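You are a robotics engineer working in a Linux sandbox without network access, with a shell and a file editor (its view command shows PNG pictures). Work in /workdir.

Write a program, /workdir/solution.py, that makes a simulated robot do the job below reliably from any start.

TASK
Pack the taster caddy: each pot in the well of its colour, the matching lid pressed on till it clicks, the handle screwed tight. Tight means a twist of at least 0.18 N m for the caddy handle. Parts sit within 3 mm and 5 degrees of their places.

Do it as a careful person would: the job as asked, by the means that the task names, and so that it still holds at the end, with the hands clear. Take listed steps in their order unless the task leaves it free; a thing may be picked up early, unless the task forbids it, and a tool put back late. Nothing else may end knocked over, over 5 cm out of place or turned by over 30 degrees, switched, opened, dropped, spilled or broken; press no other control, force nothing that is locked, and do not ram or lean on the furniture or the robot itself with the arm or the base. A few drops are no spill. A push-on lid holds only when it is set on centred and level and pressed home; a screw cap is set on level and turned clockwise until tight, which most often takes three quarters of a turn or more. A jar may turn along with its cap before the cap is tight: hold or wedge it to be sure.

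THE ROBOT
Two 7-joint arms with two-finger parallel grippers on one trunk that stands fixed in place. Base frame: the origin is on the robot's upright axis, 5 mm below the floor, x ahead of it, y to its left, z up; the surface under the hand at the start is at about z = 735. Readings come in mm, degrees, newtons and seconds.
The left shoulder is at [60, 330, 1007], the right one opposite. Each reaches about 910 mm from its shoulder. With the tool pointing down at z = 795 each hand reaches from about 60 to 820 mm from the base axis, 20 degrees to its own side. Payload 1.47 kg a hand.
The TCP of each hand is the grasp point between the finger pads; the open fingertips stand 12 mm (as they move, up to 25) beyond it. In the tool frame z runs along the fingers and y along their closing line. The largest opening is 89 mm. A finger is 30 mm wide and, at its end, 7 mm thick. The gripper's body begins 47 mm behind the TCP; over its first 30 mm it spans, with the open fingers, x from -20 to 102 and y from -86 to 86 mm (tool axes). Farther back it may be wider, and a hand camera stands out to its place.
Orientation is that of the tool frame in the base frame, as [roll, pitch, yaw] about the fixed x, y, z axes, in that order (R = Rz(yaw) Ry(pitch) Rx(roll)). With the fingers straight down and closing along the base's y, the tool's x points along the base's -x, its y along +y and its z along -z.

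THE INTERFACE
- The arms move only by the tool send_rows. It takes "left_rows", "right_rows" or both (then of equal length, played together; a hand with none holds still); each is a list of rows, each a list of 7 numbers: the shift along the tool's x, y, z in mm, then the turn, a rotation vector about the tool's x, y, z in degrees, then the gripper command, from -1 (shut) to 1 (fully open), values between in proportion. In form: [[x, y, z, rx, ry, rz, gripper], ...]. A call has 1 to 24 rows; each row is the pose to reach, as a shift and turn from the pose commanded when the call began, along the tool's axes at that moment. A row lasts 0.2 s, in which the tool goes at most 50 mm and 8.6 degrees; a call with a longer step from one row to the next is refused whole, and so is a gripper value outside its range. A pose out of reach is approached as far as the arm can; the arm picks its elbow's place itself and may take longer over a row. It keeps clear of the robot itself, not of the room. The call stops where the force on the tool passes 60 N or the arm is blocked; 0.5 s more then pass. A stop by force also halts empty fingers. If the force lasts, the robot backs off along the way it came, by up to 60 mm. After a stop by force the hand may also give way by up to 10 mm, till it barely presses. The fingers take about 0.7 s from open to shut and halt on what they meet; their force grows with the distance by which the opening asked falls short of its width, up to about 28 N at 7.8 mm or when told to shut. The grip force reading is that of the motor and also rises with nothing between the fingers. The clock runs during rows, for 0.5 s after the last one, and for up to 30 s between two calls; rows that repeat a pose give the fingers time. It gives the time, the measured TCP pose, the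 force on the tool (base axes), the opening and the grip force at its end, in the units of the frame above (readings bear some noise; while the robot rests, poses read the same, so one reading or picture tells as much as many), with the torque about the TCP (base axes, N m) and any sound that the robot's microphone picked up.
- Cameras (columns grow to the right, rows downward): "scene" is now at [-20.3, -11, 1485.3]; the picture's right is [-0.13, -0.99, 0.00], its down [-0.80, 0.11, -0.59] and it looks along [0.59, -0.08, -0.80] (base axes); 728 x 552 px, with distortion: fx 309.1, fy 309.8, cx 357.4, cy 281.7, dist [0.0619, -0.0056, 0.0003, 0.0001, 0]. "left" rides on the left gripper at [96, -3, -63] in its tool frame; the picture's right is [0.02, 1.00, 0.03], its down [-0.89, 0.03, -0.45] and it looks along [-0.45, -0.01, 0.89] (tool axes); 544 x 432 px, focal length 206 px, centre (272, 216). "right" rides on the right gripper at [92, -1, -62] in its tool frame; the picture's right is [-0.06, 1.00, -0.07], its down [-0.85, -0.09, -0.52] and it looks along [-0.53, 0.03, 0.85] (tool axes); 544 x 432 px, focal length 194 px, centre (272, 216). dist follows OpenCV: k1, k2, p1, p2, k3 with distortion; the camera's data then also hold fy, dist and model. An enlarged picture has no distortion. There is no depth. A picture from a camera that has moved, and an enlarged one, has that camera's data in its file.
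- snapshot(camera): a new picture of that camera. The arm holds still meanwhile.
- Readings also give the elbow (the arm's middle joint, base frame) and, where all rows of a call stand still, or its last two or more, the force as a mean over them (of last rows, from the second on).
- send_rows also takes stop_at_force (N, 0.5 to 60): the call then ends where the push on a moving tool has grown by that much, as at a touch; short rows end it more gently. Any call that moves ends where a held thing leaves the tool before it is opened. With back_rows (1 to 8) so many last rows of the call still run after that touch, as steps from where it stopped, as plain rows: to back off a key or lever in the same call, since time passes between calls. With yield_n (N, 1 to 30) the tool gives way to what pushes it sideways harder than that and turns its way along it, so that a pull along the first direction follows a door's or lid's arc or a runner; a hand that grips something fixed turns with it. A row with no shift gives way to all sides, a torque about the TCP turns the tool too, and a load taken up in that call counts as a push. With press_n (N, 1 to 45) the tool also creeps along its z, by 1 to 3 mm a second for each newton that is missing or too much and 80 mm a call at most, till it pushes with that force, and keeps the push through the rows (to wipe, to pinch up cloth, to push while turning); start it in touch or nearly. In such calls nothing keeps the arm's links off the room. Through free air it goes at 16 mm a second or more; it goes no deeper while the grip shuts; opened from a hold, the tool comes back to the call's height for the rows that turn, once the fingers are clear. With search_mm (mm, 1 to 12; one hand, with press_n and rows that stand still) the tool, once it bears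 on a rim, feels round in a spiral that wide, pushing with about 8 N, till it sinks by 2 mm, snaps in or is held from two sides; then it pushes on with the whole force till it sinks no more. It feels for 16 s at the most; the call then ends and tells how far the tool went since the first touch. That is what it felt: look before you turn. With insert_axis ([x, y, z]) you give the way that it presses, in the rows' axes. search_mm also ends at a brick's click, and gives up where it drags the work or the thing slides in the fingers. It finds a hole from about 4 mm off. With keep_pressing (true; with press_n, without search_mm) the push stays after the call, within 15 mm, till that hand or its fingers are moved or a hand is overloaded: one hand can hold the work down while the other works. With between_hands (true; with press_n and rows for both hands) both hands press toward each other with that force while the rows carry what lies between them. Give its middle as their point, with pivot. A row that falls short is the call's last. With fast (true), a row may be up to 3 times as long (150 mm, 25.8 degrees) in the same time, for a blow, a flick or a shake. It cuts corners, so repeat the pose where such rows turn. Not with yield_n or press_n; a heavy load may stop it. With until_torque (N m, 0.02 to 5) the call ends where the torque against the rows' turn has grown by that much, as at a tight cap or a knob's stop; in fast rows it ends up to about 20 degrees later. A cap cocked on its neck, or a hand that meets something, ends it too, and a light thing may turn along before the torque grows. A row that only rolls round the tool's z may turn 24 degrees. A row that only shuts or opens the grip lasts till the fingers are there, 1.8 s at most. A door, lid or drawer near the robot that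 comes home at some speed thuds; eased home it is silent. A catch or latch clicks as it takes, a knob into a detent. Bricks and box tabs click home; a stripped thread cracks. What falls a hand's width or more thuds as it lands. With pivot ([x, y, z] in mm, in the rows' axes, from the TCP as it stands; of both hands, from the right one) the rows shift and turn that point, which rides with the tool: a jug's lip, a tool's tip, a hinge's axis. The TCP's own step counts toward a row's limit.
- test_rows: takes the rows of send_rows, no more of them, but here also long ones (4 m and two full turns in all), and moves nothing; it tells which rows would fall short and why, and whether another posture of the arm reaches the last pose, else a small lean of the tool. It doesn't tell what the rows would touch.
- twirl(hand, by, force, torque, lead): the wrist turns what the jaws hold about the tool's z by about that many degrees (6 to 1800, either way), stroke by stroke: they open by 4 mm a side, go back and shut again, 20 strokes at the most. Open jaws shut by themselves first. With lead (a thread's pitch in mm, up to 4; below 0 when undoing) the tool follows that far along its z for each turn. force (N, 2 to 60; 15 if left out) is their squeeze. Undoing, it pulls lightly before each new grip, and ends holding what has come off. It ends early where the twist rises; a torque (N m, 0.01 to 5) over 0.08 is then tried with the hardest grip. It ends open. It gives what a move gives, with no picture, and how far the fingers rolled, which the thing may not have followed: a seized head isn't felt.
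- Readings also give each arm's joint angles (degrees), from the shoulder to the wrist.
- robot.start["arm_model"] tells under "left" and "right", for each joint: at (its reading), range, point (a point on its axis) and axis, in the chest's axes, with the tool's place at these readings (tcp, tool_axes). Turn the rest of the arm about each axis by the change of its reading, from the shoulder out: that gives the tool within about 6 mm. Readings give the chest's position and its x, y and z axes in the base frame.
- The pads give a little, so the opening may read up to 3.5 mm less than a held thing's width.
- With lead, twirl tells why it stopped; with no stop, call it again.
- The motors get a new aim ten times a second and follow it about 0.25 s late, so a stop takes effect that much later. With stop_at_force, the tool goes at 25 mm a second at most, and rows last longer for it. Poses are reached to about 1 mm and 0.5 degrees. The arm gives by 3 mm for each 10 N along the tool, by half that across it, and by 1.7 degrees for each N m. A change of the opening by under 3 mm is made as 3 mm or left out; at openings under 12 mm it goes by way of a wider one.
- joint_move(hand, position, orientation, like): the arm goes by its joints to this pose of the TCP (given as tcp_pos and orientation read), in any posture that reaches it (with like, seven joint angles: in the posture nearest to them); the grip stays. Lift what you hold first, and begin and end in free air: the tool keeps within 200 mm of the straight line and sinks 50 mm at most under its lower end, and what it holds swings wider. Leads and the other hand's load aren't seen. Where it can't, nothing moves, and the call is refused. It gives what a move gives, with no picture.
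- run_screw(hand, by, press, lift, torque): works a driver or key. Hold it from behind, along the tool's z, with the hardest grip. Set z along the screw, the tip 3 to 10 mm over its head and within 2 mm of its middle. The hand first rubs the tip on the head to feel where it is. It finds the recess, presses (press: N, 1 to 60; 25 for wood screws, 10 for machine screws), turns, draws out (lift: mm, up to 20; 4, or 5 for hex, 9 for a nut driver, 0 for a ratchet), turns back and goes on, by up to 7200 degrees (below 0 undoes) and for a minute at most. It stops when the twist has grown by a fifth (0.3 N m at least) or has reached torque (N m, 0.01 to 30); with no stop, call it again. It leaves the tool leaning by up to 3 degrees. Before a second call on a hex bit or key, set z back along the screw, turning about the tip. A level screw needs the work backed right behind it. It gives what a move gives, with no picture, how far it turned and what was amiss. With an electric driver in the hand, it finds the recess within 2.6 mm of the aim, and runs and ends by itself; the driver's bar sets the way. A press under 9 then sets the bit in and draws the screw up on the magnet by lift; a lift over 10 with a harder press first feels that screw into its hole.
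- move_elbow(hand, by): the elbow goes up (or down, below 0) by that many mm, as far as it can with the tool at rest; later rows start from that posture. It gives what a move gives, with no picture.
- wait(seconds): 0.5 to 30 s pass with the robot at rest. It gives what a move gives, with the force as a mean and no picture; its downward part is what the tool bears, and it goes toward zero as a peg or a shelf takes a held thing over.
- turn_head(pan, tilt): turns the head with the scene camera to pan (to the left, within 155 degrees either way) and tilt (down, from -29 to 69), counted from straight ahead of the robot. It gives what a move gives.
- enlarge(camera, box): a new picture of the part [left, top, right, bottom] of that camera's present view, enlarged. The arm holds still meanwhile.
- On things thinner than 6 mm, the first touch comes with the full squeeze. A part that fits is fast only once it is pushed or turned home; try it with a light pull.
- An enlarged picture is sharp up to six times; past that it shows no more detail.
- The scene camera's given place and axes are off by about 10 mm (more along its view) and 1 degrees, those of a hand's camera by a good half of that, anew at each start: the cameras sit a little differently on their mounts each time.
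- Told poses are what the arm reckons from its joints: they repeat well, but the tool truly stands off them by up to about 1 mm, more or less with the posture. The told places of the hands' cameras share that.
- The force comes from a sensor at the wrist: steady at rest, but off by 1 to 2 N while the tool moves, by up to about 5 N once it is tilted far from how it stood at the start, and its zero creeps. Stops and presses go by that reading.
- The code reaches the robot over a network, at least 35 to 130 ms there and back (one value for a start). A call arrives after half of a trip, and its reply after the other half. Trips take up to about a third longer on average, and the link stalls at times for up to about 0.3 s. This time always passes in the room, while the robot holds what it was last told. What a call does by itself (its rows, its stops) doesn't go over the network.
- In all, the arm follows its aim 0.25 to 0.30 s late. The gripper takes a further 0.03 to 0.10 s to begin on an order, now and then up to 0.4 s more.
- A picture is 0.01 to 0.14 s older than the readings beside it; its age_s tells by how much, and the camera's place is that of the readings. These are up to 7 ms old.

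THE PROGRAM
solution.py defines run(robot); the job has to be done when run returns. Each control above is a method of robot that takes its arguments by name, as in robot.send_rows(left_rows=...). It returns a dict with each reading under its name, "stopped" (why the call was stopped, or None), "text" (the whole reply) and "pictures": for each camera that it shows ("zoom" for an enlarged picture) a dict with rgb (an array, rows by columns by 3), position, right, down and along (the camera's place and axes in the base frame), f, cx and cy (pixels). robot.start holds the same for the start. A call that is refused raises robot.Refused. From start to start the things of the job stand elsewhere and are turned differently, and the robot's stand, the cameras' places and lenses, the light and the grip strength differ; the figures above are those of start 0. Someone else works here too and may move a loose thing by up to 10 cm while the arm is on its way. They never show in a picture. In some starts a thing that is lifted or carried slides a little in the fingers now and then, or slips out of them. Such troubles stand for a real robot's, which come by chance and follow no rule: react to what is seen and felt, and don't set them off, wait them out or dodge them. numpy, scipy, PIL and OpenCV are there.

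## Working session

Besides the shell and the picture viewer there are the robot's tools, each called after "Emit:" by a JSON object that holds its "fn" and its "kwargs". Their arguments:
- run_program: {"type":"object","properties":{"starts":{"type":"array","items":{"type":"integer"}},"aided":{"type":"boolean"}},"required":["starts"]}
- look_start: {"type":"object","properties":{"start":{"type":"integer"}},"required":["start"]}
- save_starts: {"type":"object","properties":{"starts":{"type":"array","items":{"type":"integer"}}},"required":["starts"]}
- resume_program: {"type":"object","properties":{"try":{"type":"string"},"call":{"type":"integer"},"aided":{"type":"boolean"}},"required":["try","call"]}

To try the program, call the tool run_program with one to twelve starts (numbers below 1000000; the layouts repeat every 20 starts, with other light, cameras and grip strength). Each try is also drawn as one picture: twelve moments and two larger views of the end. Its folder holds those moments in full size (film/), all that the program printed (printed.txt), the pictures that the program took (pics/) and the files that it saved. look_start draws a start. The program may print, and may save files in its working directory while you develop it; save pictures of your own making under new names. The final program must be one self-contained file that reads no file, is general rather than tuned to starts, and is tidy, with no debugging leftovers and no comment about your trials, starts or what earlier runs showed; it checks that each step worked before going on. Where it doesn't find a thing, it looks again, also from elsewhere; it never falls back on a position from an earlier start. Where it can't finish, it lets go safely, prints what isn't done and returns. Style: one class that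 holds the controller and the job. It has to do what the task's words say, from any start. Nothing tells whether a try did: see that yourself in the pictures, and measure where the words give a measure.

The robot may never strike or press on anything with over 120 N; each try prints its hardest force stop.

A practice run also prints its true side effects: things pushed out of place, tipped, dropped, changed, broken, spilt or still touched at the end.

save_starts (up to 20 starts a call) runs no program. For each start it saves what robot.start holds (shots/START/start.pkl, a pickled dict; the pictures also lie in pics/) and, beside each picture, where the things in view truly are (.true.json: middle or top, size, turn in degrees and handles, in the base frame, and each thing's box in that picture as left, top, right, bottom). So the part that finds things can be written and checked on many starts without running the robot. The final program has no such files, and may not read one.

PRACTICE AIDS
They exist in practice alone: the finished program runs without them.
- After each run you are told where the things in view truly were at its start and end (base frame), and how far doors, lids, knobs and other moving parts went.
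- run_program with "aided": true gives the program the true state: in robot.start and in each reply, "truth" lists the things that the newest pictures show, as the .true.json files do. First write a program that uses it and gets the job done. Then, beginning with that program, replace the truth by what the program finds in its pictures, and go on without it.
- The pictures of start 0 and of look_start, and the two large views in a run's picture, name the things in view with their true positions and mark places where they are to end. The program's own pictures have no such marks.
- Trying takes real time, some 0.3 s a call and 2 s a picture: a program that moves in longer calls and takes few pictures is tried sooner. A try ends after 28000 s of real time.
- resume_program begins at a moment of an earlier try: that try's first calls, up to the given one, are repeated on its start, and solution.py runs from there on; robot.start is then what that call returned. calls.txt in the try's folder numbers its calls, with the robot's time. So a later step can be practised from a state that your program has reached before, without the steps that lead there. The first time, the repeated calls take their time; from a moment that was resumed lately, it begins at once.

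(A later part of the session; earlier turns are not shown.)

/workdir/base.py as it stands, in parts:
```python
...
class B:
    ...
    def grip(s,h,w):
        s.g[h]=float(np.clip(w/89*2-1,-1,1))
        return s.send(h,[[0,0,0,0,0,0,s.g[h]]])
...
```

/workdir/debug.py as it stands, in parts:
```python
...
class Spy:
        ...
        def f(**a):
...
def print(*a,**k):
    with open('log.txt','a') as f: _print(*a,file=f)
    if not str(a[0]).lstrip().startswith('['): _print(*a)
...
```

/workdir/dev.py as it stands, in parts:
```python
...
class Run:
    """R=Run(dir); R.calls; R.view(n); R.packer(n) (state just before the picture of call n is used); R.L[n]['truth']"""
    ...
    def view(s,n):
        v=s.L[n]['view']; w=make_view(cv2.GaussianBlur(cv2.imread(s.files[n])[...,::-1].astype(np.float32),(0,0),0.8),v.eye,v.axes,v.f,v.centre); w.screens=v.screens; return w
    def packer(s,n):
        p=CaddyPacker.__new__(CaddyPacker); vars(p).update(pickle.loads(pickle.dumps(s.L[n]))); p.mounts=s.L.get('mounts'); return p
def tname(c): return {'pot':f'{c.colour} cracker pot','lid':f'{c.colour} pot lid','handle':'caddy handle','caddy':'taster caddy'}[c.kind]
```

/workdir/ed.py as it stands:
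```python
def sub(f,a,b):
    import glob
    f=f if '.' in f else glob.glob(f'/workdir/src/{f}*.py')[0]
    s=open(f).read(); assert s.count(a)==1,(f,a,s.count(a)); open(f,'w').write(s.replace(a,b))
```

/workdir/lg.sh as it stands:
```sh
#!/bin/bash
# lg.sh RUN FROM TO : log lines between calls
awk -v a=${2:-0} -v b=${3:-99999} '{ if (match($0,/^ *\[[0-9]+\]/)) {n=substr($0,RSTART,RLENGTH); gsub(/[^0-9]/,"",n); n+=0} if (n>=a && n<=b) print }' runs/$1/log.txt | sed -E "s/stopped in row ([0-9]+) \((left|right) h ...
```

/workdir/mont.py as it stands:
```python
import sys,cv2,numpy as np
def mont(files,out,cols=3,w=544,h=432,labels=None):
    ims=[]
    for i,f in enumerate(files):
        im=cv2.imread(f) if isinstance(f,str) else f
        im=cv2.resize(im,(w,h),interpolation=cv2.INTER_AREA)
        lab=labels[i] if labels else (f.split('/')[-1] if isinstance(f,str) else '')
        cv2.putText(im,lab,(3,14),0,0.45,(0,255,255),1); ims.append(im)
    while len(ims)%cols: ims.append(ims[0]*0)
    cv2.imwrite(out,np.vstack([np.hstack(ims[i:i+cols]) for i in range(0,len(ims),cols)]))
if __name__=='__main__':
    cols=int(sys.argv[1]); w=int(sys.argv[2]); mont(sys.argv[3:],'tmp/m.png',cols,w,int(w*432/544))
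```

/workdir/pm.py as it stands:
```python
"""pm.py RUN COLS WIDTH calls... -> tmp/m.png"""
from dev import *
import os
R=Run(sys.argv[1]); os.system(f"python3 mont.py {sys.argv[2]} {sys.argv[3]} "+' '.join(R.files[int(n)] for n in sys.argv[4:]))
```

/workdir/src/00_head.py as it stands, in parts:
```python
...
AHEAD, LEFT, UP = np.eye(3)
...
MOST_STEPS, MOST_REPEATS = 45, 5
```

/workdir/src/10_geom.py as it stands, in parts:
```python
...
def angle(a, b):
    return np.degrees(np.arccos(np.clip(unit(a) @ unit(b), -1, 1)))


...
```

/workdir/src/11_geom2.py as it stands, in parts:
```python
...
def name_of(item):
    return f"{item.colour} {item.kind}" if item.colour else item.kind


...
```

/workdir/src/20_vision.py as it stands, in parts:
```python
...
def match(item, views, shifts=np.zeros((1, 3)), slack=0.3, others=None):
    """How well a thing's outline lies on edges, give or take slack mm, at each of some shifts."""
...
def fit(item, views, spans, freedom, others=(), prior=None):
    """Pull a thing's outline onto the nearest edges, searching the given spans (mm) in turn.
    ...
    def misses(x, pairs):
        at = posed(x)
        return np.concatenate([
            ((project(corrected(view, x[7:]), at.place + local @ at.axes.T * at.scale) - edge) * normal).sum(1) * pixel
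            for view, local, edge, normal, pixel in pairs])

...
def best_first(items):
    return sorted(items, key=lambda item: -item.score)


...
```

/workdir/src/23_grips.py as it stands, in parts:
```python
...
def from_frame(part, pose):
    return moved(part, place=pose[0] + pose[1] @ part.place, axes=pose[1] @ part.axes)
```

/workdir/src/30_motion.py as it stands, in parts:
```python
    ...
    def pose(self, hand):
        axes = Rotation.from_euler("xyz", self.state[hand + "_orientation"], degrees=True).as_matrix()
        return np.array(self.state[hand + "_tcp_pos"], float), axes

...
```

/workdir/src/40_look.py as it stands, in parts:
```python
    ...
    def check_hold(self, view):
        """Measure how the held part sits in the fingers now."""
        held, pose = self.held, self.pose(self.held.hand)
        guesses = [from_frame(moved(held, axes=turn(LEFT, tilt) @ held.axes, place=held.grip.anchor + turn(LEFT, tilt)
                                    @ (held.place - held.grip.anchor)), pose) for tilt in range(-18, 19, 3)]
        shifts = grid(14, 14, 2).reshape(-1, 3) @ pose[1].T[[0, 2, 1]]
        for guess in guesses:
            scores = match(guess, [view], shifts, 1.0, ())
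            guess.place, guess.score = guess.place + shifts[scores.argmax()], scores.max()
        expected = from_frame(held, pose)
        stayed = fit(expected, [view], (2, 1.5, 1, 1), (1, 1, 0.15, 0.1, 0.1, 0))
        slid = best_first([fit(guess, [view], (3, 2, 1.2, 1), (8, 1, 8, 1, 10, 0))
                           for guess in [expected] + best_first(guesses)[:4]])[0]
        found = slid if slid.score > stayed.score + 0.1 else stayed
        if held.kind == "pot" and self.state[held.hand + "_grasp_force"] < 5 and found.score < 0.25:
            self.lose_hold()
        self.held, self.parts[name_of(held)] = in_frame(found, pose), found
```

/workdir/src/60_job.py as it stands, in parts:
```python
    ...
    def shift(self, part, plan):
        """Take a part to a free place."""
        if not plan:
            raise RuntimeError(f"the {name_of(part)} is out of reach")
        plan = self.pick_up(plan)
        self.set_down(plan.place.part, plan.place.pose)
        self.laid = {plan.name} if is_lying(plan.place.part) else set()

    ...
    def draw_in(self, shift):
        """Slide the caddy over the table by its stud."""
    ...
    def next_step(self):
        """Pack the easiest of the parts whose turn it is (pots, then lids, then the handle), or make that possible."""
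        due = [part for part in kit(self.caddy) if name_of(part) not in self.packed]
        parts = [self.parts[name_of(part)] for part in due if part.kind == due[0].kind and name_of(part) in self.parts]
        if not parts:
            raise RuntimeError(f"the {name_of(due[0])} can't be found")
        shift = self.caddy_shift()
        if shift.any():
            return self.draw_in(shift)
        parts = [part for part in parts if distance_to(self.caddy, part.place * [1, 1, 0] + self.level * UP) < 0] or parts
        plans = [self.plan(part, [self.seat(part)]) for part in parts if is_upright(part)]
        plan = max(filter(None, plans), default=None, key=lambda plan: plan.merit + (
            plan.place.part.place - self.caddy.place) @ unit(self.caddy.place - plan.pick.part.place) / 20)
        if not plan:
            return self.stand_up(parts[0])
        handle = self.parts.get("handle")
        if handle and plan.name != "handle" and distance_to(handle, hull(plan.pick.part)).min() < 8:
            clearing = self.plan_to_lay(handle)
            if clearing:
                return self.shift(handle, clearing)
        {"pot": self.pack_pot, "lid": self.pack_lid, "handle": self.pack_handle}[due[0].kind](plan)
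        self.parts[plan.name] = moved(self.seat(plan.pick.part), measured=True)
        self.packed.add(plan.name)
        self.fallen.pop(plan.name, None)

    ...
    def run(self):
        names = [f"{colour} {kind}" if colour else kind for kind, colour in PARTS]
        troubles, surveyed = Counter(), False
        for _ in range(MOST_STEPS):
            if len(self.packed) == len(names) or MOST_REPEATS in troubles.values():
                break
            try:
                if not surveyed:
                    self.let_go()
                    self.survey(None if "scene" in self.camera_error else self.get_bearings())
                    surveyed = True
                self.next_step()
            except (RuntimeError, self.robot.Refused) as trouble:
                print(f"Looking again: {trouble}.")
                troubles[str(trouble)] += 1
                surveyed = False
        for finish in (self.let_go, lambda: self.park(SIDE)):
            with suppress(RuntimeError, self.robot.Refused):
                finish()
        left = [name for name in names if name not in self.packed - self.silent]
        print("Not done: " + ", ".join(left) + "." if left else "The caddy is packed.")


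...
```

```bash
cd /workdir && cat src/21_find.py; cat build.py debug.py lq.sh
```

```text
LID_FACE = np.vstack([circle(5, radius, 4)[0] for radius in (7, 14, 21)])


def chroma(rgb):
    """Colour without brightness: the logarithms of red over green and of green over blue."""
    return -np.diff(np.log(rgb + 0.12 * rgb.max(-1, keepdims=True) + 1), axis=-1)


def chromas_at(item, local, view, others=()):
    """The chromas at those of a thing's points that are in sight."""
    points = item.place + item.scale * local @ item.axes.T
    return chroma(sample(view.rgb, project(view, points)[None])[0])[in_sight(points, view, others)]


def read_rings(caddy, views):
    """Which corner of the caddy has which colour, and how these colours and wood look in the views."""
    def seen(local):
        return np.median(np.vstack([chromas_at(caddy, local, view) for view in views]), axis=0)

    ring = circle(0, (RING_INNER + RING_OUTER) / 2, 3)[0]
    rings = np.array([seen(ring + WELL_PITCH * corner) for corner in CORNERS])
    order = min(permutations(COLOURS), key=lambda names: np.linalg.norm(rings - [COLOURS[n] for n in names]))
    palette = dict(zip(order, rings), wood=seen(circle(0, 22, 3)[0]))
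    palette["grey"] = palette["cream"] - 1.6 * np.array(COLOURS["cream"])
    return dict(zip(order, CORNERS)), palette


def coloured_patches(item, view):
    """Points where a part has its colour: a pot's label and crackers, a lid's face and wall, the handle's shaft."""
    front = bearing((view.eye - item.place) @ item.axes)
    wall = SHAPES[item.kind]["radius"] * np.array([heading(front + yaw) for yaw in range(-50, 51, 5)])
    return {"pot": [np.vstack([wall - 6 * UP, wall + 9 * UP, circle(12, 10, 3)[0]])],
            "lid": [LID_FACE, wall + 2 * UP],
            "handle": [segment(-40 * UP, 45 * UP, 2)[0]]}[item.kind]


def likeness(item, views, palette, others=()):
    """From 0 to 1, how much a part shows its colour. Crackers are paler, and a lid's face may glare."""
    shades = list(palette.items())
    if item.kind == "pot":
        shades = [(name, tint) for name, tint in shades if name != "wood"]
        shades += [(name, (tint + palette["grey"]) / 2) for name, tint in shades]
    names, tints = map(np.array, zip(*shades))
    found = [[chromas_at(item, patch, view, others) for patch in coloured_patches(item, view)] for view in views]
    seen = [names[np.linalg.norm(np.vstack(patch)[:, None] - tints, axis=2).argmin(1)] for patch in zip(*found)]

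    def share(patch, *wanted):
        return min(np.isin(patch, wanted).sum() / max(0.65 * len(patch), 8), 1.0)

    if item.kind == "lid":
        return max(share(seen[0], item.colour), share(seen[1], item.colour) * share(seen[0], item.colour, "cream", "grey", "wood"))
    return share(seen[0], item.colour) if item.kind == "pot" else share(seen[0], "wood", "cream")


def plainness(lid, views, others):
    """From 0 to 1, how free of edges a lid's face is."""
    points = lid.place + lid.scale * LID_FACE @ lid.axes.T
    strength = np.concatenate([np.linalg.norm(sample(edge_field(view, 0), project(view, points)[None])[0], axis=1)
                               [in_sight(points, view, others)] for view in views])
    return min((strength < 0.4).sum() / max(0.8 * len(strength), 8), 1.0)


def rated(item, views, palette, others=()):
    """A fitted part with a rating of about 1 where its shape and colour are as they should be."""
    looks = likeness(item, views, palette, others) * (plainness(item, views, others) if item.kind == "lid" else 1)
    return moved(item, rating=looks * item.score / SHAPES[item.kind]["score"])


def exposure(item, views):
    """From 0 to 1, how much of itself a part turns to the cameras: end on or edge on, it tells little."""
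    shape = SHAPES[item.kind]
    end, side = unit(np.array([np.pi * shape["radius"], 4 * shape["half"]]))
    slants = np.radians([angle(view.eye - item.place, item.axes[:, 2]) for view in views])
    return min((end * np.abs(np.cos(slants)) + side * np.sin(slants)).max() / 0.85, 1.0)


def find_caddy(views, level):
    """The likeliest caddy on a table of about that level."""
    guesses = [thing("caddy", (560, 0, level + CADDY_HEIGHT), scale, turn(UP, yaw))
               for scale in (0.88, 0.94, 1.0, 1.06, 1.12) for yaw in range(0, 90, 6)]
    return best_first([fit(guess, views, (8, 5, 3, 2), (30, 30, 0, 0, 0, 20, 10))
                       for guess in peaks(guesses, views, (290, 460), 7, 12)])[0]


def find_leaflet(plan, level, caddy):
    """The foot of the leaflet that stands behind the caddy: the long line past which all is brighter."""
    red = np.log(cv2.GaussianBlur(plan.rgb[..., 0], (0, 0), 1.5) + 10)
    found = []
    for yaw in np.arange(-40, 41, 1.5):
        points = [*caddy.place[:2], level] + (grid(170, 480, 3) + [270, 0, 0]) @ turn(UP, yaw).T
        tone = sample(red, project(plan, points))
        step = cv2.blur((tone[3:] - tone[:-3]).clip(-0.15, 0.15), (int(2 * LEAFLET_HALF / 3), 1))
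        step -= np.linspace(0, 0.1, len(step))[:, None]
        i, j = np.unravel_index(step.argmax(), step.shape)
        found.append(moved(thing("leaflet", points[i + 2, j], 1, turn(UP, yaw)), score=step[i, j]))
    return best_first(found)[0]


def kit(caddy):
    """A caddy's parts, in the order in which they are packed. Each knows the level of the table."""
    return [moved(thing(kind, caddy.place, caddy.scale, colour=colour), level=hull(caddy)[:, 2].min())
            for kind, colour in PARTS]


def resting(part, level, tilt):
    """A part at some tilt, with its lowest point on a surface at some level."""
    part = moved(part, place=np.zeros(3), axes=turn(LEFT, tilt))
    return moved(part, place=(level - hull(part)[:, 2].min()) * UP)


def attitudes(item, spread):
    """A part leaning in all directions by up to spread degrees from how it is, or from lying end for end."""
    step = SHAPES[item.kind]["step"]
    leans = {lean for k in range(0, spread + 1, step) for lean in (k, 180 - k if spread < 90 and is_lying(item) else k)}
    return [moved(item, axes=item.axes @ leaning(yaw, lean)) for lean in sorted(leans) for yaw in bearings(lean, step)]


def bearings(tilt, step):
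    """The directions to lean in, so that axes of some tilt come about step degrees apart."""
    return np.linspace(0, 360, int(360 * np.sin(np.radians(tilt)) / step) + 1, endpoint=False)


def unexplained(view, known):
    """A view without the edges and colours that some parts, or the caddy's rings, account for."""
    covered = np.zeros(view.rgb.shape[:2], np.uint8)
    for item in known:
        if item.kind == "caddy":
            rings = [circle(0, radius, 6)[0] + WELL_PITCH * corner for corner in CORNERS for radius in (RING_INNER, RING_OUTER)]
            cv2.fillPoly(covered, [project(view, item.place + item.scale * ring @ item.axes.T).round().astype(np.int32)
                                   for ring in rings], 1)
        else:
            cv2.fillConvexPoly(covered, silhouette(item, view), 1)
    covered = cv2.dilate(covered, np.ones((5, 5)))[..., None]
    return moved(view, rgb=np.where(covered, np.float32([0, 0, 255]), view.rgb), fields={0: edge_field(view, 0) * (1 - covered)})


def silhouette(item, view):
    return cv2.convexHull(project(view, hull(item)).clip(-9000, 9000).astype(np.int32))


def refit(item, views, others, rise):
    """A part fitted from near by, its height being known to about rise mm. Sunk into the table, it scores less."""
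    found = fit(item, views, (4, 2.5, 1.5, 1.0, 1.0), (*1 / np.hypot(item.axes[2] / rise, 1 / 30), 15, 15, 0), others)
    sunk = max(item.level - 3 - hull(found)[:, 2].min(), 0)
    return moved(found, score=found.score / (1 + (sunk / 10) ** 2))


def pin_down(item, views, half, others=(), spread=16, rise=4.0):
    """Fits of a part, best first, within half mm (level) and about rise mm (up or down) of a rough idea of it."""
    guesses = [moved(guess, place=guess.place + up * UP) for guess in attitudes(item, spread)
               for up in (np.arange(-rise, rise + 1, 4) if views[1:] else [0])]
    guesses = peaks(guesses, views, (half, half), *((3.0, 6) if spread < 30 else (4.0, 16)), others)
    return sorted([refit(guess, views, others, rise) for guess in [item] + guesses],
                  key=lambda found: item.measured * np.linalg.norm(found.place - item.place) / 300 - found.score)


def shows_hollow(lid, view, others):
    """Whether the face of a lid that a camera sees has a rim and a dark wall, as its underside has."""
    height = 5.3 * np.sign((view.eye - lid.place) @ lid.axes[:, 2])
    rims, tones = [], {}
    for radius in (8, 22, 23, 24, 25):
        points, tangents = (v @ lid.axes.T for v in circle(height, radius, 2))
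        points = lid.place + lid.scale * points
        pixels, seen = project(view, points)[None], in_sight(points, view, others)
        rims += list((sample(edge_field(view, 1), pixels)[0] * doubled(normals(view, points, tangents))).sum(1)[seen])
        tones[radius] = np.median(np.log(sample(view.rgb, pixels)[0].max(1) + 5)[seen | ~seen.any()])
    return np.mean([0, *rims]) + (tones[8] - tones[23]) / 2 > 0.16


def oriented(item, views, others):
    """A fitted part or the same turned over, whichever the views show."""
    axis, over = item.axes[:, 2], turned_over(item)
    if item.kind == "lid":
        view = max(views, key=lambda view: abs(unit(view.eye - item.place) @ axis))
        right = shows_hollow(item, view, others) == ((view.eye - item.place) @ axis < 0)
        return item if right else refit(over, views, others, 4)
    fits = [refit(moved(over, place=item.place + by * axis), views, others, 4) for by in (0, 3.7)]
    return max([item, *fits], key=lambda fitted: fitted.score + 0.01 * fitted.axes[2, 2])


def fallen_part(guess, views, palette, others, caddy):
    """The best fit of a part that rests in any attitude near a guessed place."""
    bare = [unexplained(view, [caddy, *others]) for view in views]
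    fits = pin_down(guess, bare, 32, others, 180 if guess.kind == "handle" else 96, 24.0) + [guess]
    found = surest_first([rated(refit(fitted, views, others, 24), views, palette, others) for fitted in fits])[0]
    return rated(oriented(found, views, others), views, palette, others)


def core(item):
    """Points along the middle of a part."""
    reach = max(SHAPES[item.kind]["half"] - SHAPES[item.kind]["radius"], 0) * item.scale
    return item.place + np.outer([-reach, 0, reach], item.axes[:, 2])


def distance_to(item, points):
    """How far points are from a part or the caddy; below 0 inside it."""
    local = (points - item.place) @ item.axes / item.scale
    if item.kind == "caddy":
        sides = [np.abs(local + CADDY_HEIGHT * UP) - [CADDY_HALF, CADDY_HALF, CADDY_HEIGHT]]
        solids = [(0, STUD_HEIGHT, STUD_RADIUS)]
    else:
        sides, solids = [], SHAPES[item.kind]["solid"]
    sides += [np.stack([np.hypot(local[..., 0], local[..., 1]) - radius,
                        np.maximum(low - local[..., 2], local[..., 2] - high)], -1) for low, high, radius in solids]
    return item.scale * np.min([np.linalg.norm(d.clip(0), axis=-1) + d.max(-1).clip(None, 0) for d in sides], axis=0)


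def clashes(item, other, view):
    """Whether two parts that seem found are in truth one and the same."""
    return any(distance_to(b, core(a)).min() < 4 or hidden(a.place[None], view.eye, cylinders(b, 0, "solid")[0])[0]
               for a, b in permutations((item, other)))


def rough_places(part, level, tilt, view, spots):
    """Where round some spots a view might show a part that rests at a level and tilt, turned any way."""
    part = resting(part, level, tilt)
    turns = [turn(UP, yaw) @ part.axes for yaw in bearings(tilt, SHAPES[part.kind]["step"])]
    return [guess for spot in spots for guess in peaks(
        [moved(part, place=np.r_[spot[:2], part.place[2]], axes=axes) for axes in turns], [view], (104, 104), 4, 10)]


def spread_out(items, apart, count):
    """The first few of some things that aren't close to an earlier one."""
    kept = []
    for item in items:
        if len(kept) < count and all(np.linalg.norm(item.place - other.place) > apart for other in kept):
            kept.append(item)
    return kept


def sightings(part, guesses, count, view, palette, known):
    """A part fitted and rated at the likeliest few of some rough places."""
    tinted = [moved(guess, colour=part.colour) for guess in guesses]
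    tinted.sort(key=lambda guess: -guess.score * (0.5 + likeness(guess, [view], palette)) * exposure(guess, [view]))
    found = [rated(pin_down(guess, [view], 16, known, rise=1.0)[0], [view], palette, known)
             for guess in spread_out(tinted, 16, count)]
    return [moved(item, rating=item.rating * exposure(item, [view])) for item in found]


def surest_first(items):
    return sorted(items, key=lambda item: -item.rating)
import sys
from dev import source
d=open('debug.py').read() if 'dbg' in sys.argv else ''
if 'drop' in sys.argv: d=d.replace('DROPS=0','DROPS=9')
open('solution.py','w').write(source()+d)


# ---- development hooks
import time, pickle, traceback
np.set_printoptions(suppress=True, precision=1, linewidth=220)
class Spy:
    def __init__(s, r): s.r=r; s.start=r.start; s.Refused=r.Refused; s.n=0; s.truth={}; s.log={}
    def __getattr__(s, k):
        def f(**a):
            try: o=getattr(s.r,k)(**a)
            except s.r.Refused as e: print('   REFUSED',k,e); raise
            finally: s.n+=1
            if k in('enlarge','snapshot'): s.truth.update({t['name']:t for t in o.get('truth',[])})
            ex=[l for l in o['text'].splitlines() if l.startswith('heard') or 'out of reach' in l]
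            h=a.get('hand') or ('left' if 'left_rows' in a else 'right')
            if o.get('stopped') or ex or 'press_n' in a or k=='twirl': print(f"     [{s.n}] {k} {({x:v for x,v in a.items() if 'rows' not in x and x not in('insert_axis','position','orientation','like')})} p{o[h+'_tcp_pos']} F{o[h+'_wrist_force']} T{o[h+'_ft_torque']} w{o[h+'_width']} q7 {o[h+'_joint angles'][6]}",(o.get('stopped') or '')[:60],ex or '',o.get('fingers rolled',''))
            return o
        return f
def tname(c): return {'pot':f'{c.colour} cracker pot','lid':f'{c.colour} pot lid','handle':'caddy handle','caddy':'taster caddy'}[c.kind]
def show(s,c):
    t=s.robot.truth.get(tname(c))
    return f"{name_of(c)} {c.place} tilt {angle(c.axes[:,2],UP):.1f} sc {c.score:.2f} r {getattr(c,'rating',0):.2f}"+(f" ERR {c.place-t['centre']-(6*c.scale*UP if c.kind=='caddy' else 0)} T{t['tilt']}" if t else '')
def slim(v): return moved(v,rgb=None,tone=None,fields={})
def hook(name,after):
    f=getattr(CaddyPacker,name)
    def g(s,*a,**k):
        s._before=s.held; o=f(s,*a,**k); m=after(s,o,*a)
        if m: print(f"[{s.robot.n}] t{s.state['t']:.0f} {name}:",m)
        return o
    setattr(CaddyPacker,name,g)
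def keep(s,o,*a):
    s.robot.log.update(mounts={h:slim(v) for h,v in s.mounts.items()},scene=s.scene and slim(s.scene))
    s.robot.log[s.robot.n]=dict(view=slim(o),truth=dict(s.robot.truth),**{k:(v.copy() if hasattr(v,'copy') else v) for k,v in vars(s).items() if k not in('robot','mounts','scene','state','truth','_last','_before')},state={k:v for k,v in s.state.items() if k not in('pictures','truth')},view_screens=None)
def keep2(s,o,*a): s.robot.log[s.robot.n]['view']=slim(o)
hook('enlarged',keep); hook('look',keep2)
hook('calibrate',lambda s,o,h:f"{h} {show(s,s.caddy)} s {s.caddy.scale:.3f}/{s.robot.truth.get('taster caddy',{'size':[0]})['size'][0]/170:.3f} {s.camera_error[h]}")
hook('touch_caddy',lambda s,o,h:f"{o:.1f} seen {s.caddy.place[2]:.1f}")
hook('touch_top',lambda s,o,h,p:f"{name_of(p)} {o:.1f}")
hook('tighten',lambda s,o,h:f"{o:.2f}")
hook('search',lambda s,o,v,c,sp:f"{c} "+' '.join((show(s,s.parts[n]) if s.parts[n].rating<0.8 and not s.parts[n].measured else '.') if n in s.parts else 'NO '+n for n in map(name_of,kit(s.caddy)) if n not in s.packed))
hook('inspect',lambda s,o,g:f"{o} guess {g.place} r {g.rating:.2f} -> "+(show(s,s.parts[name_of(g)]) if o else show(s,g)))
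hook('recognise',lambda s,o,h,p,v,hf:f"{len(v)} "+(show(s,o) if o else 'NONE '+name_of(p)))
hook('check_hold',lambda s,o,v:show(s,s.parts[name_of(s.held)])+f" d {s.held.place-s._before.place} {turn_vector(s.held.axes@s._before.axes.T)}")
hook('follow_caddy',lambda s,o,*a:f"{o} "+show(s,s.caddy)+f" yaw {bearing(s.caddy.axes[:,0]):.1f}")
hook('pick_up',lambda s,p,*a:f"{p.name} {p.hand} tilt {turn_vector(pointing_down(0).T@p.grip.axes)[1]:.0f} h {p.grip.height:.1f} open {p.grip.opening:.0f} merit {p.merit:.1f} margin {p.margin:.1f} ease {p.pick.ease:.0f},{p.place.ease:.0f} w {s.state[p.hand+'_width']}/{p.grip.width:.1f}")
DROPS=0
_rng=np.random.default_rng(); _dropped=[]; _send=CaddyPacker.send
def send(s,hand,poses,**k):
    if s.held and not k and len(poses)>5 and np.linalg.norm((poses[-1][0]-poses[0][0])[:2])>60 and len(_dropped)<DROPS and name_of(s.held) not in _dropped and _rng.random()<dict(pot=0.4,lid=0.5,handle=0.45)[s.held.kind]:
        n=int(_rng.integers(1,len(poses))); _dropped.append(name_of(s.held)); here,axes=s.pose(hand); op=s.held.grip.width+5
        rows=[[*((p-here)@axes).tolist(),*turn_vector(axes.T@r).tolist(),float(2*(op if i>=n else s.opening[hand])/FULL_OPENING-1)] for i,(p,r) in enumerate((poses+[poses[-1]]*4)[:n+4])][:24]
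        s.note(s.robot.send_rows(**{hand+'_rows':rows})); s.opening[hand]=op
        print(f"[{s.robot.n}] DROP {name_of(s.held)} row {n}/{len(poses)} at {from_frame(s.held,poses[n]).place} caddy {s.caddy.place}")
        s.lose_hold()
    return _send(s,hand,poses,**k)
CaddyPacker.send=send
hook('roll_clear',lambda s,o,p,w:f"{name_of(p)} {w}")
hook('draw_in',lambda s,o,sh:f"{sh}")
_print=print
def print(*a,**k):
    with open('log.txt','a') as f: _print(*a,file=f)
    if not str(a[0]).lstrip().startswith('['): _print(*a)
def run(robot):
    r=Spy(robot); t=time.process_time()
    try: CaddyPacker(r).run()
    except Exception: print(traceback.format_exc())
    pickle.dump(r.log,open('log.pkl','wb')); print('cpu',round(time.process_time()-t))
#!/bin/bash
./lg.sh $1 $2 $3 ${4:-165} | grep -v "press_n\|follow_caddy\|search:\|saf: 3\|twirl" | sed -E 's/ t[0-9]+ / /; s/guess \[[^]]*\]//; s/Looking again: (the )?/!! /; s/recognise/rec/'
```

```bash
cd /workdir && cat dev.py && ls runs | tail -30 && cat ed.py
```

```text
import pickle,glob,re,numpy as np,cv2,time,sys
from mont import mont
np.set_printoptions(suppress=True,precision=2,linewidth=200)
def source():
    fs=sorted(glob.glob('src/[0-9]*.py')); s=''
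    for f in fs:
        if f>='src/3' and 'class ' not in s: s+='\n\nclass CaddyPacker:\n'
        s+=open(f).read()
    return s
exec(compile(source(),'built','exec'))
def load(d):
    L=pickle.load(open(d+'/log.pkl','rb'))
    fs=sorted(f for f in glob.glob(d+'/pics/*.png') if '/000_' not in f)
    assert len(fs)==len(L),(len(fs),len(L))
    for v,f in zip(L,fs): v['rgb']=cv2.imread(f)[...,::-1]; v['file']=f
    return L
def bare():
    s=CaddyPacker.__new__(CaddyPacker); s.scale=1.0; s.camera_error={c:np.zeros(6) for c in ('scene','left','right')}; return s
def tr(v,n):
    for t in v['truth']:
        if t['name']==n: return t
def draw(view,items,others=()):
    im=np.ascontiguousarray(view.rgb[...,::-1]*1.3).clip(0,255).astype(np.uint8)
    for it in items:
        for u in project(view,outline(it,view,3,others)[0]): cv2.circle(im,(int(round(u[0])),int(round(u[1]))),1,(255,255,0),-1)
    return im
RUNS=sorted(glob.glob('runs/009_*')+glob.glob('runs/010_*'),key=lambda d:int(d.split('start')[1]))
class Run:
    """R=Run(dir); R.calls; R.view(n); R.packer(n) (state just before the picture of call n is used); R.L[n]['truth']"""
    def __init__(s,d):
        d=d if '/' in d else sorted(glob.glob(f'runs/{d}'))[-1]
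        s.d=d; s.L=pickle.load(open(d+'/log.pkl','rb')); s.calls=sorted(n for n in s.L if isinstance(n,int))
        s.files=dict(zip(s.calls[::-1],sorted(glob.glob(d+'/pics/*zoom.png'),key=lambda f:-int(f.split('/')[-1].split('_')[0]))))
    def view(s,n):
        v=s.L[n]['view']; w=make_view(cv2.GaussianBlur(cv2.imread(s.files[n])[...,::-1].astype(np.float32),(0,0),0.8),v.eye,v.axes,v.f,v.centre); w.screens=v.screens; return w
    def packer(s,n):
        p=CaddyPacker.__new__(CaddyPacker); vars(p).update(pickle.loads(pickle.dumps(s.L[n]))); p.mounts=s.L.get('mounts'); return p
def tname(c): return {'pot':f'{c.colour} cracker pot','lid':f'{c.colour} pot lid','handle':'caddy handle','caddy':'taster caddy'}[c.kind]
021_start1
022_start6
023_start6
024_start6
025_start12
025_start13
025_start14
025_start19
025_start8
025_start9
026_start108
026_start109
026_start112
026_start115
026_start117
026_start118
027_start117
028_start101
028_start113
028_start114
028_start116
028_start119
028_start129
029_start119
030_start121
030_start122
030_start123
030_start125
030_start133
030_start139
def sub(f,a,b):
    import glob
    f=f if '.' in f else glob.glob(f'/workdir/src/{f}*.py')[0]
    s=open(f).read(); assert s.count(a)==1,(f,a,s.count(a)); open(f,'w').write(s.replace(a,b))
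```

```bash
cd /workdir && mkdir -p old/v030 && cp src/*.py old/v030/ && python3 - <<'E'
from ed import sub
sub('40',"""for tilt in range(-18, 19, 3)]""","""for tilt in range(-75, 76, 3)]""")
sub('40',"""        for guess in guesses:
            scores = match(guess, [view], shifts, 1.0, ())
            guess.place, guess.score = guess.place + shifts[scores.argmax()], scores.max()
        expected = from_frame(held, pose)
        stayed = fit(expected, [view], (2, 1.5, 1, 1), (1, 1, 0.15, 0.1, 0.1, 0))
        slid = best_first([fit(guess, [view], (3, 2, 1.2, 1), (8, 1, 8, 1, 10, 0))
                           for guess in [expected] + best_first(guesses)[:4]])[0]
        found = slid if slid.score > stayed.score + 0.1 else stayed
""","""        for guess in guesses:
            scores = match(guess, [view], shifts, 1.0, ())
            guess.place, guess.score = guess.place + shifts[scores.argmax()], scores.max()
        expected = from_frame(held, pose)

        def merit(item):
            return item.score - max(angle(item.axes[:, 2], expected.axes[:, 2]) - 15, 0) / 400

        stayed = fit(expected, [view], (2, 1.5, 1, 1), (1, 1, 0.15, 0.1, 0.1, 0))
        slid = max((fit(guess, [view], (3, 2, 1.2, 1), (8, 1, 8, 1, 10, 0))
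                    for guess in [expected] + sorted(guesses, key=merit)[-4:]), key=merit)
        found = slid if merit(slid) > stayed.score + 0.1 else stayed
""")
E
cat > t_hold.py <<'E'
from dev import *
for d in sorted(sum((glob.glob('runs/'+a) for a in sys.argv[1:]),[])):
    try: R=Run(d)
    except Exception as e: print(d,e); continue
    cnt=0
    for n in R.calls:
        L=R.L[n]
        if not L['held'] or not L['view'].screens: continue
        p=R.packer(n); v=R.view(n); b=p.held; p.lose_hold=lambda:print('LOSE')
        e=from_frame(b,p.pose(b.hand))
        p.check_hold(v); f=p.parts[name_of(b)]; t=L['truth'].get(tname(b)); cnt+=1
        err=f.place-t['centre'] if t else np.zeros(3)
        a=angle(f.axes[:,2],e.axes[:,2])
        if a>6 or np.linalg.norm(err)>4 or f.score<0.35: print(d,n,name_of(b),f'sc {f.score:.2f} swivel {a:.0f} tilt {angle(f.axes[:,2],UP):.0f} true',t and t['tilt'],err)
    print(d,cnt)
E
time python3 t_hold.py '026*' '028*' '030*'
```

```text
runs/026_start108 16
runs/026_start109 5
runs/026_start112 13
runs/026_start115 13
runs/026_start117 10
runs/026_start118 12
runs/028_start101 3
runs/028_start113 13
runs/028_start114 14
runs/028_start116 14
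runs/028_start119 8
runs/028_start129 13
runs/030_start121 4
runs/030_start122 3
runs/030_start123 152 cream pot sc 0.30 swivel 37 tilt 37 true 85 [  0.37   9.96 -16.23]
runs/030_start123 157 cream pot sc 0.31 swivel 29 tilt 29 true 82 [ -1.16 -10.02  -6.67]
runs/030_start123 162 cream pot sc 0.24 swivel 0 tilt 0 true 66 [ -1.88 -31.91 -17.21]
runs/030_start123 271 green pot sc 0.45 swivel 61 tilt 62 true 62 [0.27 0.48 0.92]
runs/030_start123 281 green pot sc 0.43 swivel 48 tilt 47 true 48 [-0.1   0.45  1.03]
runs/030_start123 377 cream pot sc 0.29 swivel 2 tilt 2 true 2 [-1.3   1.2   0.97]
runs/030_start123 14
runs/030_start125 6
runs/030_start133 5
runs/030_start139 0
real	0m24.251s
user	0m23.406s
sys	0m0.263s
```

```bash
cd /workdir && ./lq.sh 030_start123 125 175; python3 - <<'E'
from dev import *
R=Run('030_start123')
for n in R.calls:
    L=R.L[n]
    if L['held'] and L['held'].kind=='pot': h=L['held'].hand; print(n,name_of(L['held']),L['state'][h+'_width'],round(L['held'].grip.width,1),round(L['opening'][h],1),L['state'][h+'_grasp_force'])
E
```

```text
[139] rec: 1 cream pot [518.9 204.9 762.4] tilt 0.0 sc 0.64 r 0.88 ERR [-0.1 -0.1 0.4] T0
[142] rec: 2 cream pot [519. 204.9 762.4] tilt 0.0 sc 0.62 r 0.79 ERR [-0. -0.1 0.4] T0
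[147] pick_up: cream pot left tilt 0 h 11.3 open 67 merit 24.8 margin 10.4 ease 21,33 w 50.4/51.2
[152] check_hold: cream pot [549.6 -23. 794.6] tilt 2.6 sc 0.22 r 0.79 ERR [ -1.4 -16. -14.4] T85 d [ 7.3 -0.5 10.1] [-0.8 -2.6 -0. ]
[157] check_hold: cream pot [549.2 -24.9 786.7] tilt 16.1 sc 0.30 r 0.79 ERR [ -1.8 -25.9 -26.3] T82 d [ 9.2 -0. 13.1] [ -0. -16.4 -0. ]
[162] check_hold: cream pot [550.1 -15.9 799.8] tilt 0.1 sc 0.24 r 0.79 ERR [ -1.9 -31.9 -17.2] T66 d [-0. -0.4 0. ] [-0. 0. -0.]
[172] rec: 1 green pot [749.7 259.6 762.2] tilt 0.0 sc 0.66 r 1.13 ERR [-0.3 -0.4 0.2] T0
[175] rec: 2 green pot [749.7 259.5 762.4] tilt 0.0 sc 0.65 r 1.10 ERR [-0.3 -0.5 0.4] T0
64 orange pot 50.7 51.2 47.2 18.1
152 cream pot 49.6 51.2 47.2 7.0
157 cream pot 49.6 51.2 47.2 6.8
162 cream pot 49.6 51.2 47.2 7.2
271 green pot 50.1 51.2 47.2 16.6
281 green pot 50.1 51.2 47.2 16.7
341 orange pot 50.4 51.2 47.2 16.1
377 cream pot 49.6 51.2 47.2 5.2
397 cream pot 49.6 51.2 47.2 5.9
422 red pot 50.7 51.2 47.2 17.8
455 green pot 50.4 51.2 47.2 16.9
477 green pot 51.2 51.2 47.2 18.2
502 orange pot 50.4 51.2 47.2 18.5
581 orange pot 50.4 51.2 47.2 18.8
```

```bash
cd /workdir && ./lg.sh 030_start123 146 168 200; sed -n 140,166p runs/030_start123/calls.txt | cut -c1-150; python3 pm.py 030_start123 2 480 142 152 157 162
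```

```text
[147] t274 pick_up: cream pot left tilt 0 h 11.3 open 67 merit 24.8 margin 10.4 ease 21,33 w 50.4/51.2
[152] t280 check_hold: cream pot [549.6 -23. 794.6] tilt 2.6 sc 0.22 r 0.79 ERR [ -1.4 -16. -14.4] T85 d [ 7.3 -0.5 10.1] [-0.8 -2.6 -0. ]
[152] t280 follow_caddy: True caddy [606.3 25.8 752.7] tilt 0.0 sc 0.61 r 0.00 ERR [-0.7 -0.2 0.5] T0 yaw 81.2
[157] t285 check_hold: cream pot [549.2 -24.9 786.7] tilt 16.1 sc 0.30 r 0.79 ERR [ -1.8 -25.9 -26.3] T82 d [ 9.2 -0. 13.1] [ -0. -16.4 -0. ]
[157] t285 follow_caddy: True caddy [606.3 25.9 752.7] tilt 0.0 sc 0.63 r 0.00 ERR [-0.7 -0.1 0.5] T0 yaw 81.3
[162] t290 check_hold: cream pot [550.1 -15.9 799.8] tilt 0.1 sc 0.24 r 0.79 ERR [ -1.9 -31.9 -17.2] T66 d [-0. -0.4 0. ] [-0. 0. -0.]
[162] t290 follow_caddy: True caddy [606.4 25.8 752.7] tilt 0.0 sc 0.67 r 0.00 ERR [-0.6 -0.2 0.5] T0 yaw 81.2
 [164] {saf: 3.0} p[551.9, 15.2, 805.8] F[0.6, 1.1, -0.7] T[-0.21, 0.12, 0.0] w49.6 q7 -79.6 TOUCH 19
 [165] {press_n: 8} p[551.5, 15.9, 796.8] F[0.4, 1.0, -0.1] T[-0.16, 0.09, 0.01] w49.6 q7 -79.9 
140 265.6 s joint_move
141 266.7 s wait
142 266.8 s enlarge
143 268.2 s send_rows
144 271.1 s send_rows
145 272.0 s send_rows
146 273.0 s send_rows
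147 274.2 s wait
148 275.3 s send_rows
149 278.3 s send_rows
150 279.2 s send_rows
151 280.3 s wait
152 280.4 s enlarge
153 281.8 s send_rows
154 282.8 s send_rows
155 283.6 s send_rows
156 284.8 s wait
157 284.9 s enlarge
158 286.4 s send_rows
159 287.9 s send_rows
160 288.7 s send_rows
161 289.9 s wait
162 290.0 s enlarge
163 291.2 s send_rows
164 295.7 s send_rows
165 297.5 s send_rows
166 298.6 s send_rows
```

View /workdir/tmp/m.png

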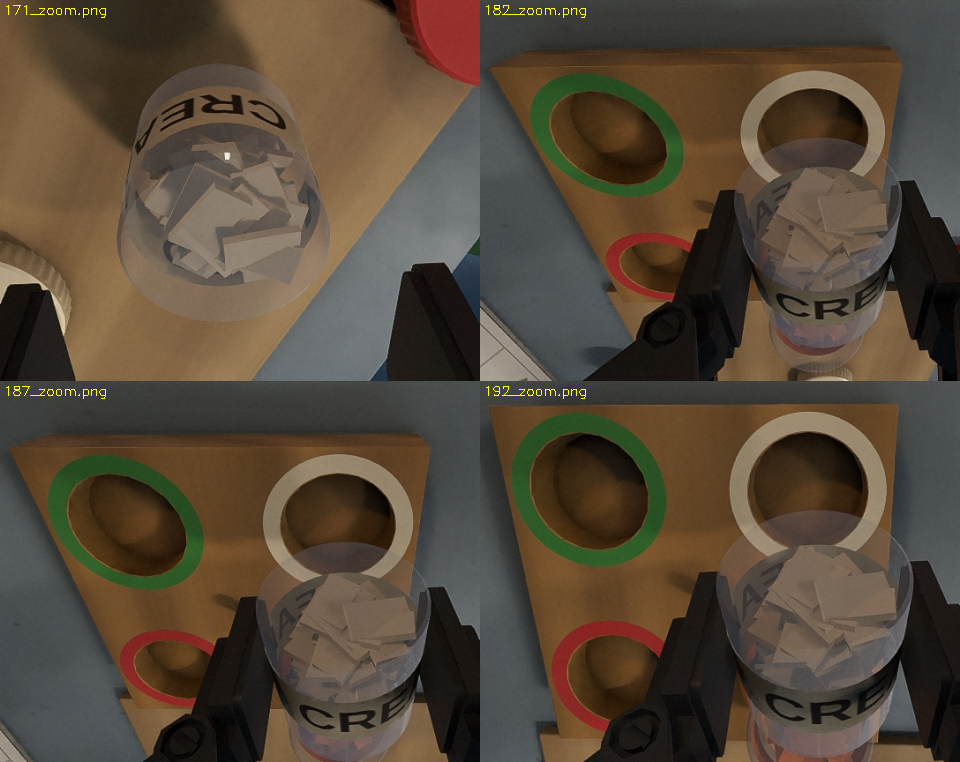

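```bash
cd /workdir && ./lq.sh 030_start123 50 138; python3 - <<'E'
from dev import *
R=Run('030_start123')
for n in (139,152):
    L=R.L[n]; print(n,L['packed'],L['fallen'])
    for k,p in L['parts'].items():
        t=L['truth'].get(tname(p)); print('  ',k,p.place,round(angle(p.axes[:,2],UP)),t and (t['centre'],t['tilt']))
    print(L['truth']['orange cracker pot'])
E
```

```text
[51] rec: 1 orange pot [ 641.7 -234.3 762.4] tilt 0.0 sc 0.62 r 1.06 ERR [-0.3 -0.3 0.4] T0
[51] rec: 1 handle [ 546.2 -230.2 749.8] tilt 88.8 sc 0.44 r 0.76 ERR [-0.8 -0.2 -0.2] T89
[55] rec: 2 orange pot [ 641.8 -234.2 762.4] tilt 0.0 sc 0.59 r 1.00 ERR [-0.2 -0.2 0.4] T0
[55] rec: 1 handle [ 546.4 -230.2 750. ] tilt 88.9 sc 0.45 r 0.77 ERR [-0.6 -0.2 -0. ] T89
[59] pick_up: orange pot right tilt 0 h 11.3 open 67 merit 24.5 margin 10.4 ease 32,41 w 50.7/51.2
[64] check_hold: orange pot [565. 81.3 802.3] tilt 0.0 sc 0.54 r 1.00 ERR [ 0. -0.7 0.3] T0 d [-0.3 0.3 -0.1] [ 0. -0. -0.]
[79] rec: 1 cream pot [560.3 226.5 762.3] tilt 0.0 sc 0.59 r 1.02 ERR [ 0.3 -0.5 0.3] T0
[79] rec: 1 cream lid [584.7 292. 740. ] tilt 0.0 sc 0.71 r 0.89 ERR [-0.3 -0. 1. ] T0
[83] rec: 2 cream pot [560.2 226.5 762.5] tilt 0.0 sc 0.59 r 1.01 ERR [ 0.2 -0.5 0.5] T0
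[83] rec: 1 cream lid [584.7 291.9 740.2] tilt 0.0 sc 0.71 r 0.89 ERR [-0.3 -0.1 1.2] T0
[87] pick_up: cream pot left tilt 0 h 20.5 open 67 merit 24.9 margin 19.6 ease 25,34 w 50.4/51.2
[89] DROP cream pot row 1/16 at [533.9 197.2 780.1] caddy [606.4 25.7 752.7]
!! cream pot slipped out of the fingers.
[104] inspect: True  r 1.15 -> cream pot [519.1 204.6 762.8] tilt 0.2 sc 0.54 r 0.94 ERR [ 0.1 -0.4 0.8] T0
139 {'orange pot'} {}
   green pot [751.31 258.84 761.01] 1 ([750.0, 260.0, 762.0], 0)
   cream lid [585.71 291.25 738.16] 1 ([585.0, 292.0, 739.0], 0)
   red lid [455.39 135.64 737.8 ] 7 ([457.0, 137.0, 736.0], 9)
   red pot [ 436.53 -290.78  759.85] 1 ([435.0, -292.0, 762.0], 0)
   green lid [ 550.4  -289.61  738.  ] 1 ([549.0, -291.0, 739.0], 0)
   orange lid [ 456.89 -154.68  738.06] 1 ([456.0, -156.0, 739.0], 0)
   handle [ 547.13 -226.79  748.59] 90 ([546.0, -228.0, 750.0], 89)
   orange pot [333.07 100.93 760.56] 12 ([566.0, 82.0, 764.0], 0)
   cream pot [519.07 204.58 762.82] 0 ([519.0, 205.0, 762.0], 0)
{'name': 'orange cracker pot', 'centre': [566.0, 82.0, 764.0], 'size': [51.0, 51.0, 57.0], 'yaw': -128.0, 'tilt': 0, 'foot_top_z': [736.0, 793.0]}
152 {'orange pot'} {}
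   green pot [751.31 258.84 761.01] 1 ([750.0, 260.0, 762.0], 0)
   cream lid [585.71 291.25 738.16] 1 ([585.0, 292.0, 739.0], 0)
   red lid [455.39 135.64 737.8 ] 7 ([457.0, 137.0, 736.0], 9)
   red pot [ 436.53 -290.78  759.85] 1 ([435.0, -292.0, 762.0], 0)
   green lid [ 550.4  -289.61  738.  ] 1 ([549.0, -291.0, 739.0], 0)
   orange lid [ 456.89 -154.68  738.06] 1 ([456.0, -156.0, 739.0], 0)
   handle [ 547.13 -226.79  748.59] 90 ([546.0, -228.0, 750.0], 89)
   orange pot [333.07 100.93 760.56] 12 ([565.0, 87.0, 773.0], 33)
   cream pot [518.96 204.93 762.44] 0 ([551.0, -7.0, 809.0], 85)
{'name': 'orange cracker pot', 'centre': [565.0, 87.0, 773.0], 'size': [51.0, 51.0, 57.0], 'yaw': -65.0, 'tilt': 33, 'foot_top_z': [730.0, 816.0]}
```

```bash
cd /workdir && python3 - <<'E'
from ed import sub
sub('40',"range(-75, 76, 3)","range(-90, 91, 3)")
sub('40',"""< 5 and found.score < 0.25""","""< 5 and merit(found) < 0.25""")
sub('60',"""        if shift.any():
            return self.draw_in(shift)""","""        if shift.any() and self.misses["caddy"] < MOST_REPEATS - 1:
            self.misses["caddy"] += 1
            return self.draw_in(shift)""")
sub('60',"""        troubles, surveyed = Counter(), False
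""","""        failures = RuntimeError, ValueError, LookupError, cv2.error, self.robot.Refused
        troubles, surveyed = Counter(), False
""")
sub('60',"except (RuntimeError, self.robot.Refused) as trouble","except failures as trouble")
sub('60',"with suppress(RuntimeError, self.robot.Refused):","with suppress(*failures):")
sub('debug.py',"""def print(*a,**k):
""","""def print(*a,**k):
    import sys
    if sys.exc_info()[0] not in (None,RuntimeError) and str(a[0]).startswith('Looking'): a=(*a,traceback.format_exc())
""")
E
python3 t_hold.py '030_start123'; python3 build.py dbg drop; python3 -c "import solution"
```

```text
runs/030_start123 152 cream pot sc 0.53 swivel 85 tilt 85 true 85 [-0.69  0.08 -0.02]
runs/030_start123 157 cream pot sc 0.16 swivel 0 tilt 0 true 82 [ -0.52 -16.4  -13.73]
runs/030_start123 162 cream pot sc 0.24 swivel 0 tilt 0 true 66 [ -1.88 -31.91 -17.21]
runs/030_start123 271 green pot sc 0.45 swivel 61 tilt 62 true 62 [0.27 0.48 0.92]
runs/030_start123 281 green pot sc 0.43 swivel 48 tilt 47 true 48 [-0.1   0.45  1.03]
runs/030_start123 377 cream pot sc 0.29 swivel 2 tilt 2 true 2 [-1.3   1.2   0.97]
runs/030_start123 14
```

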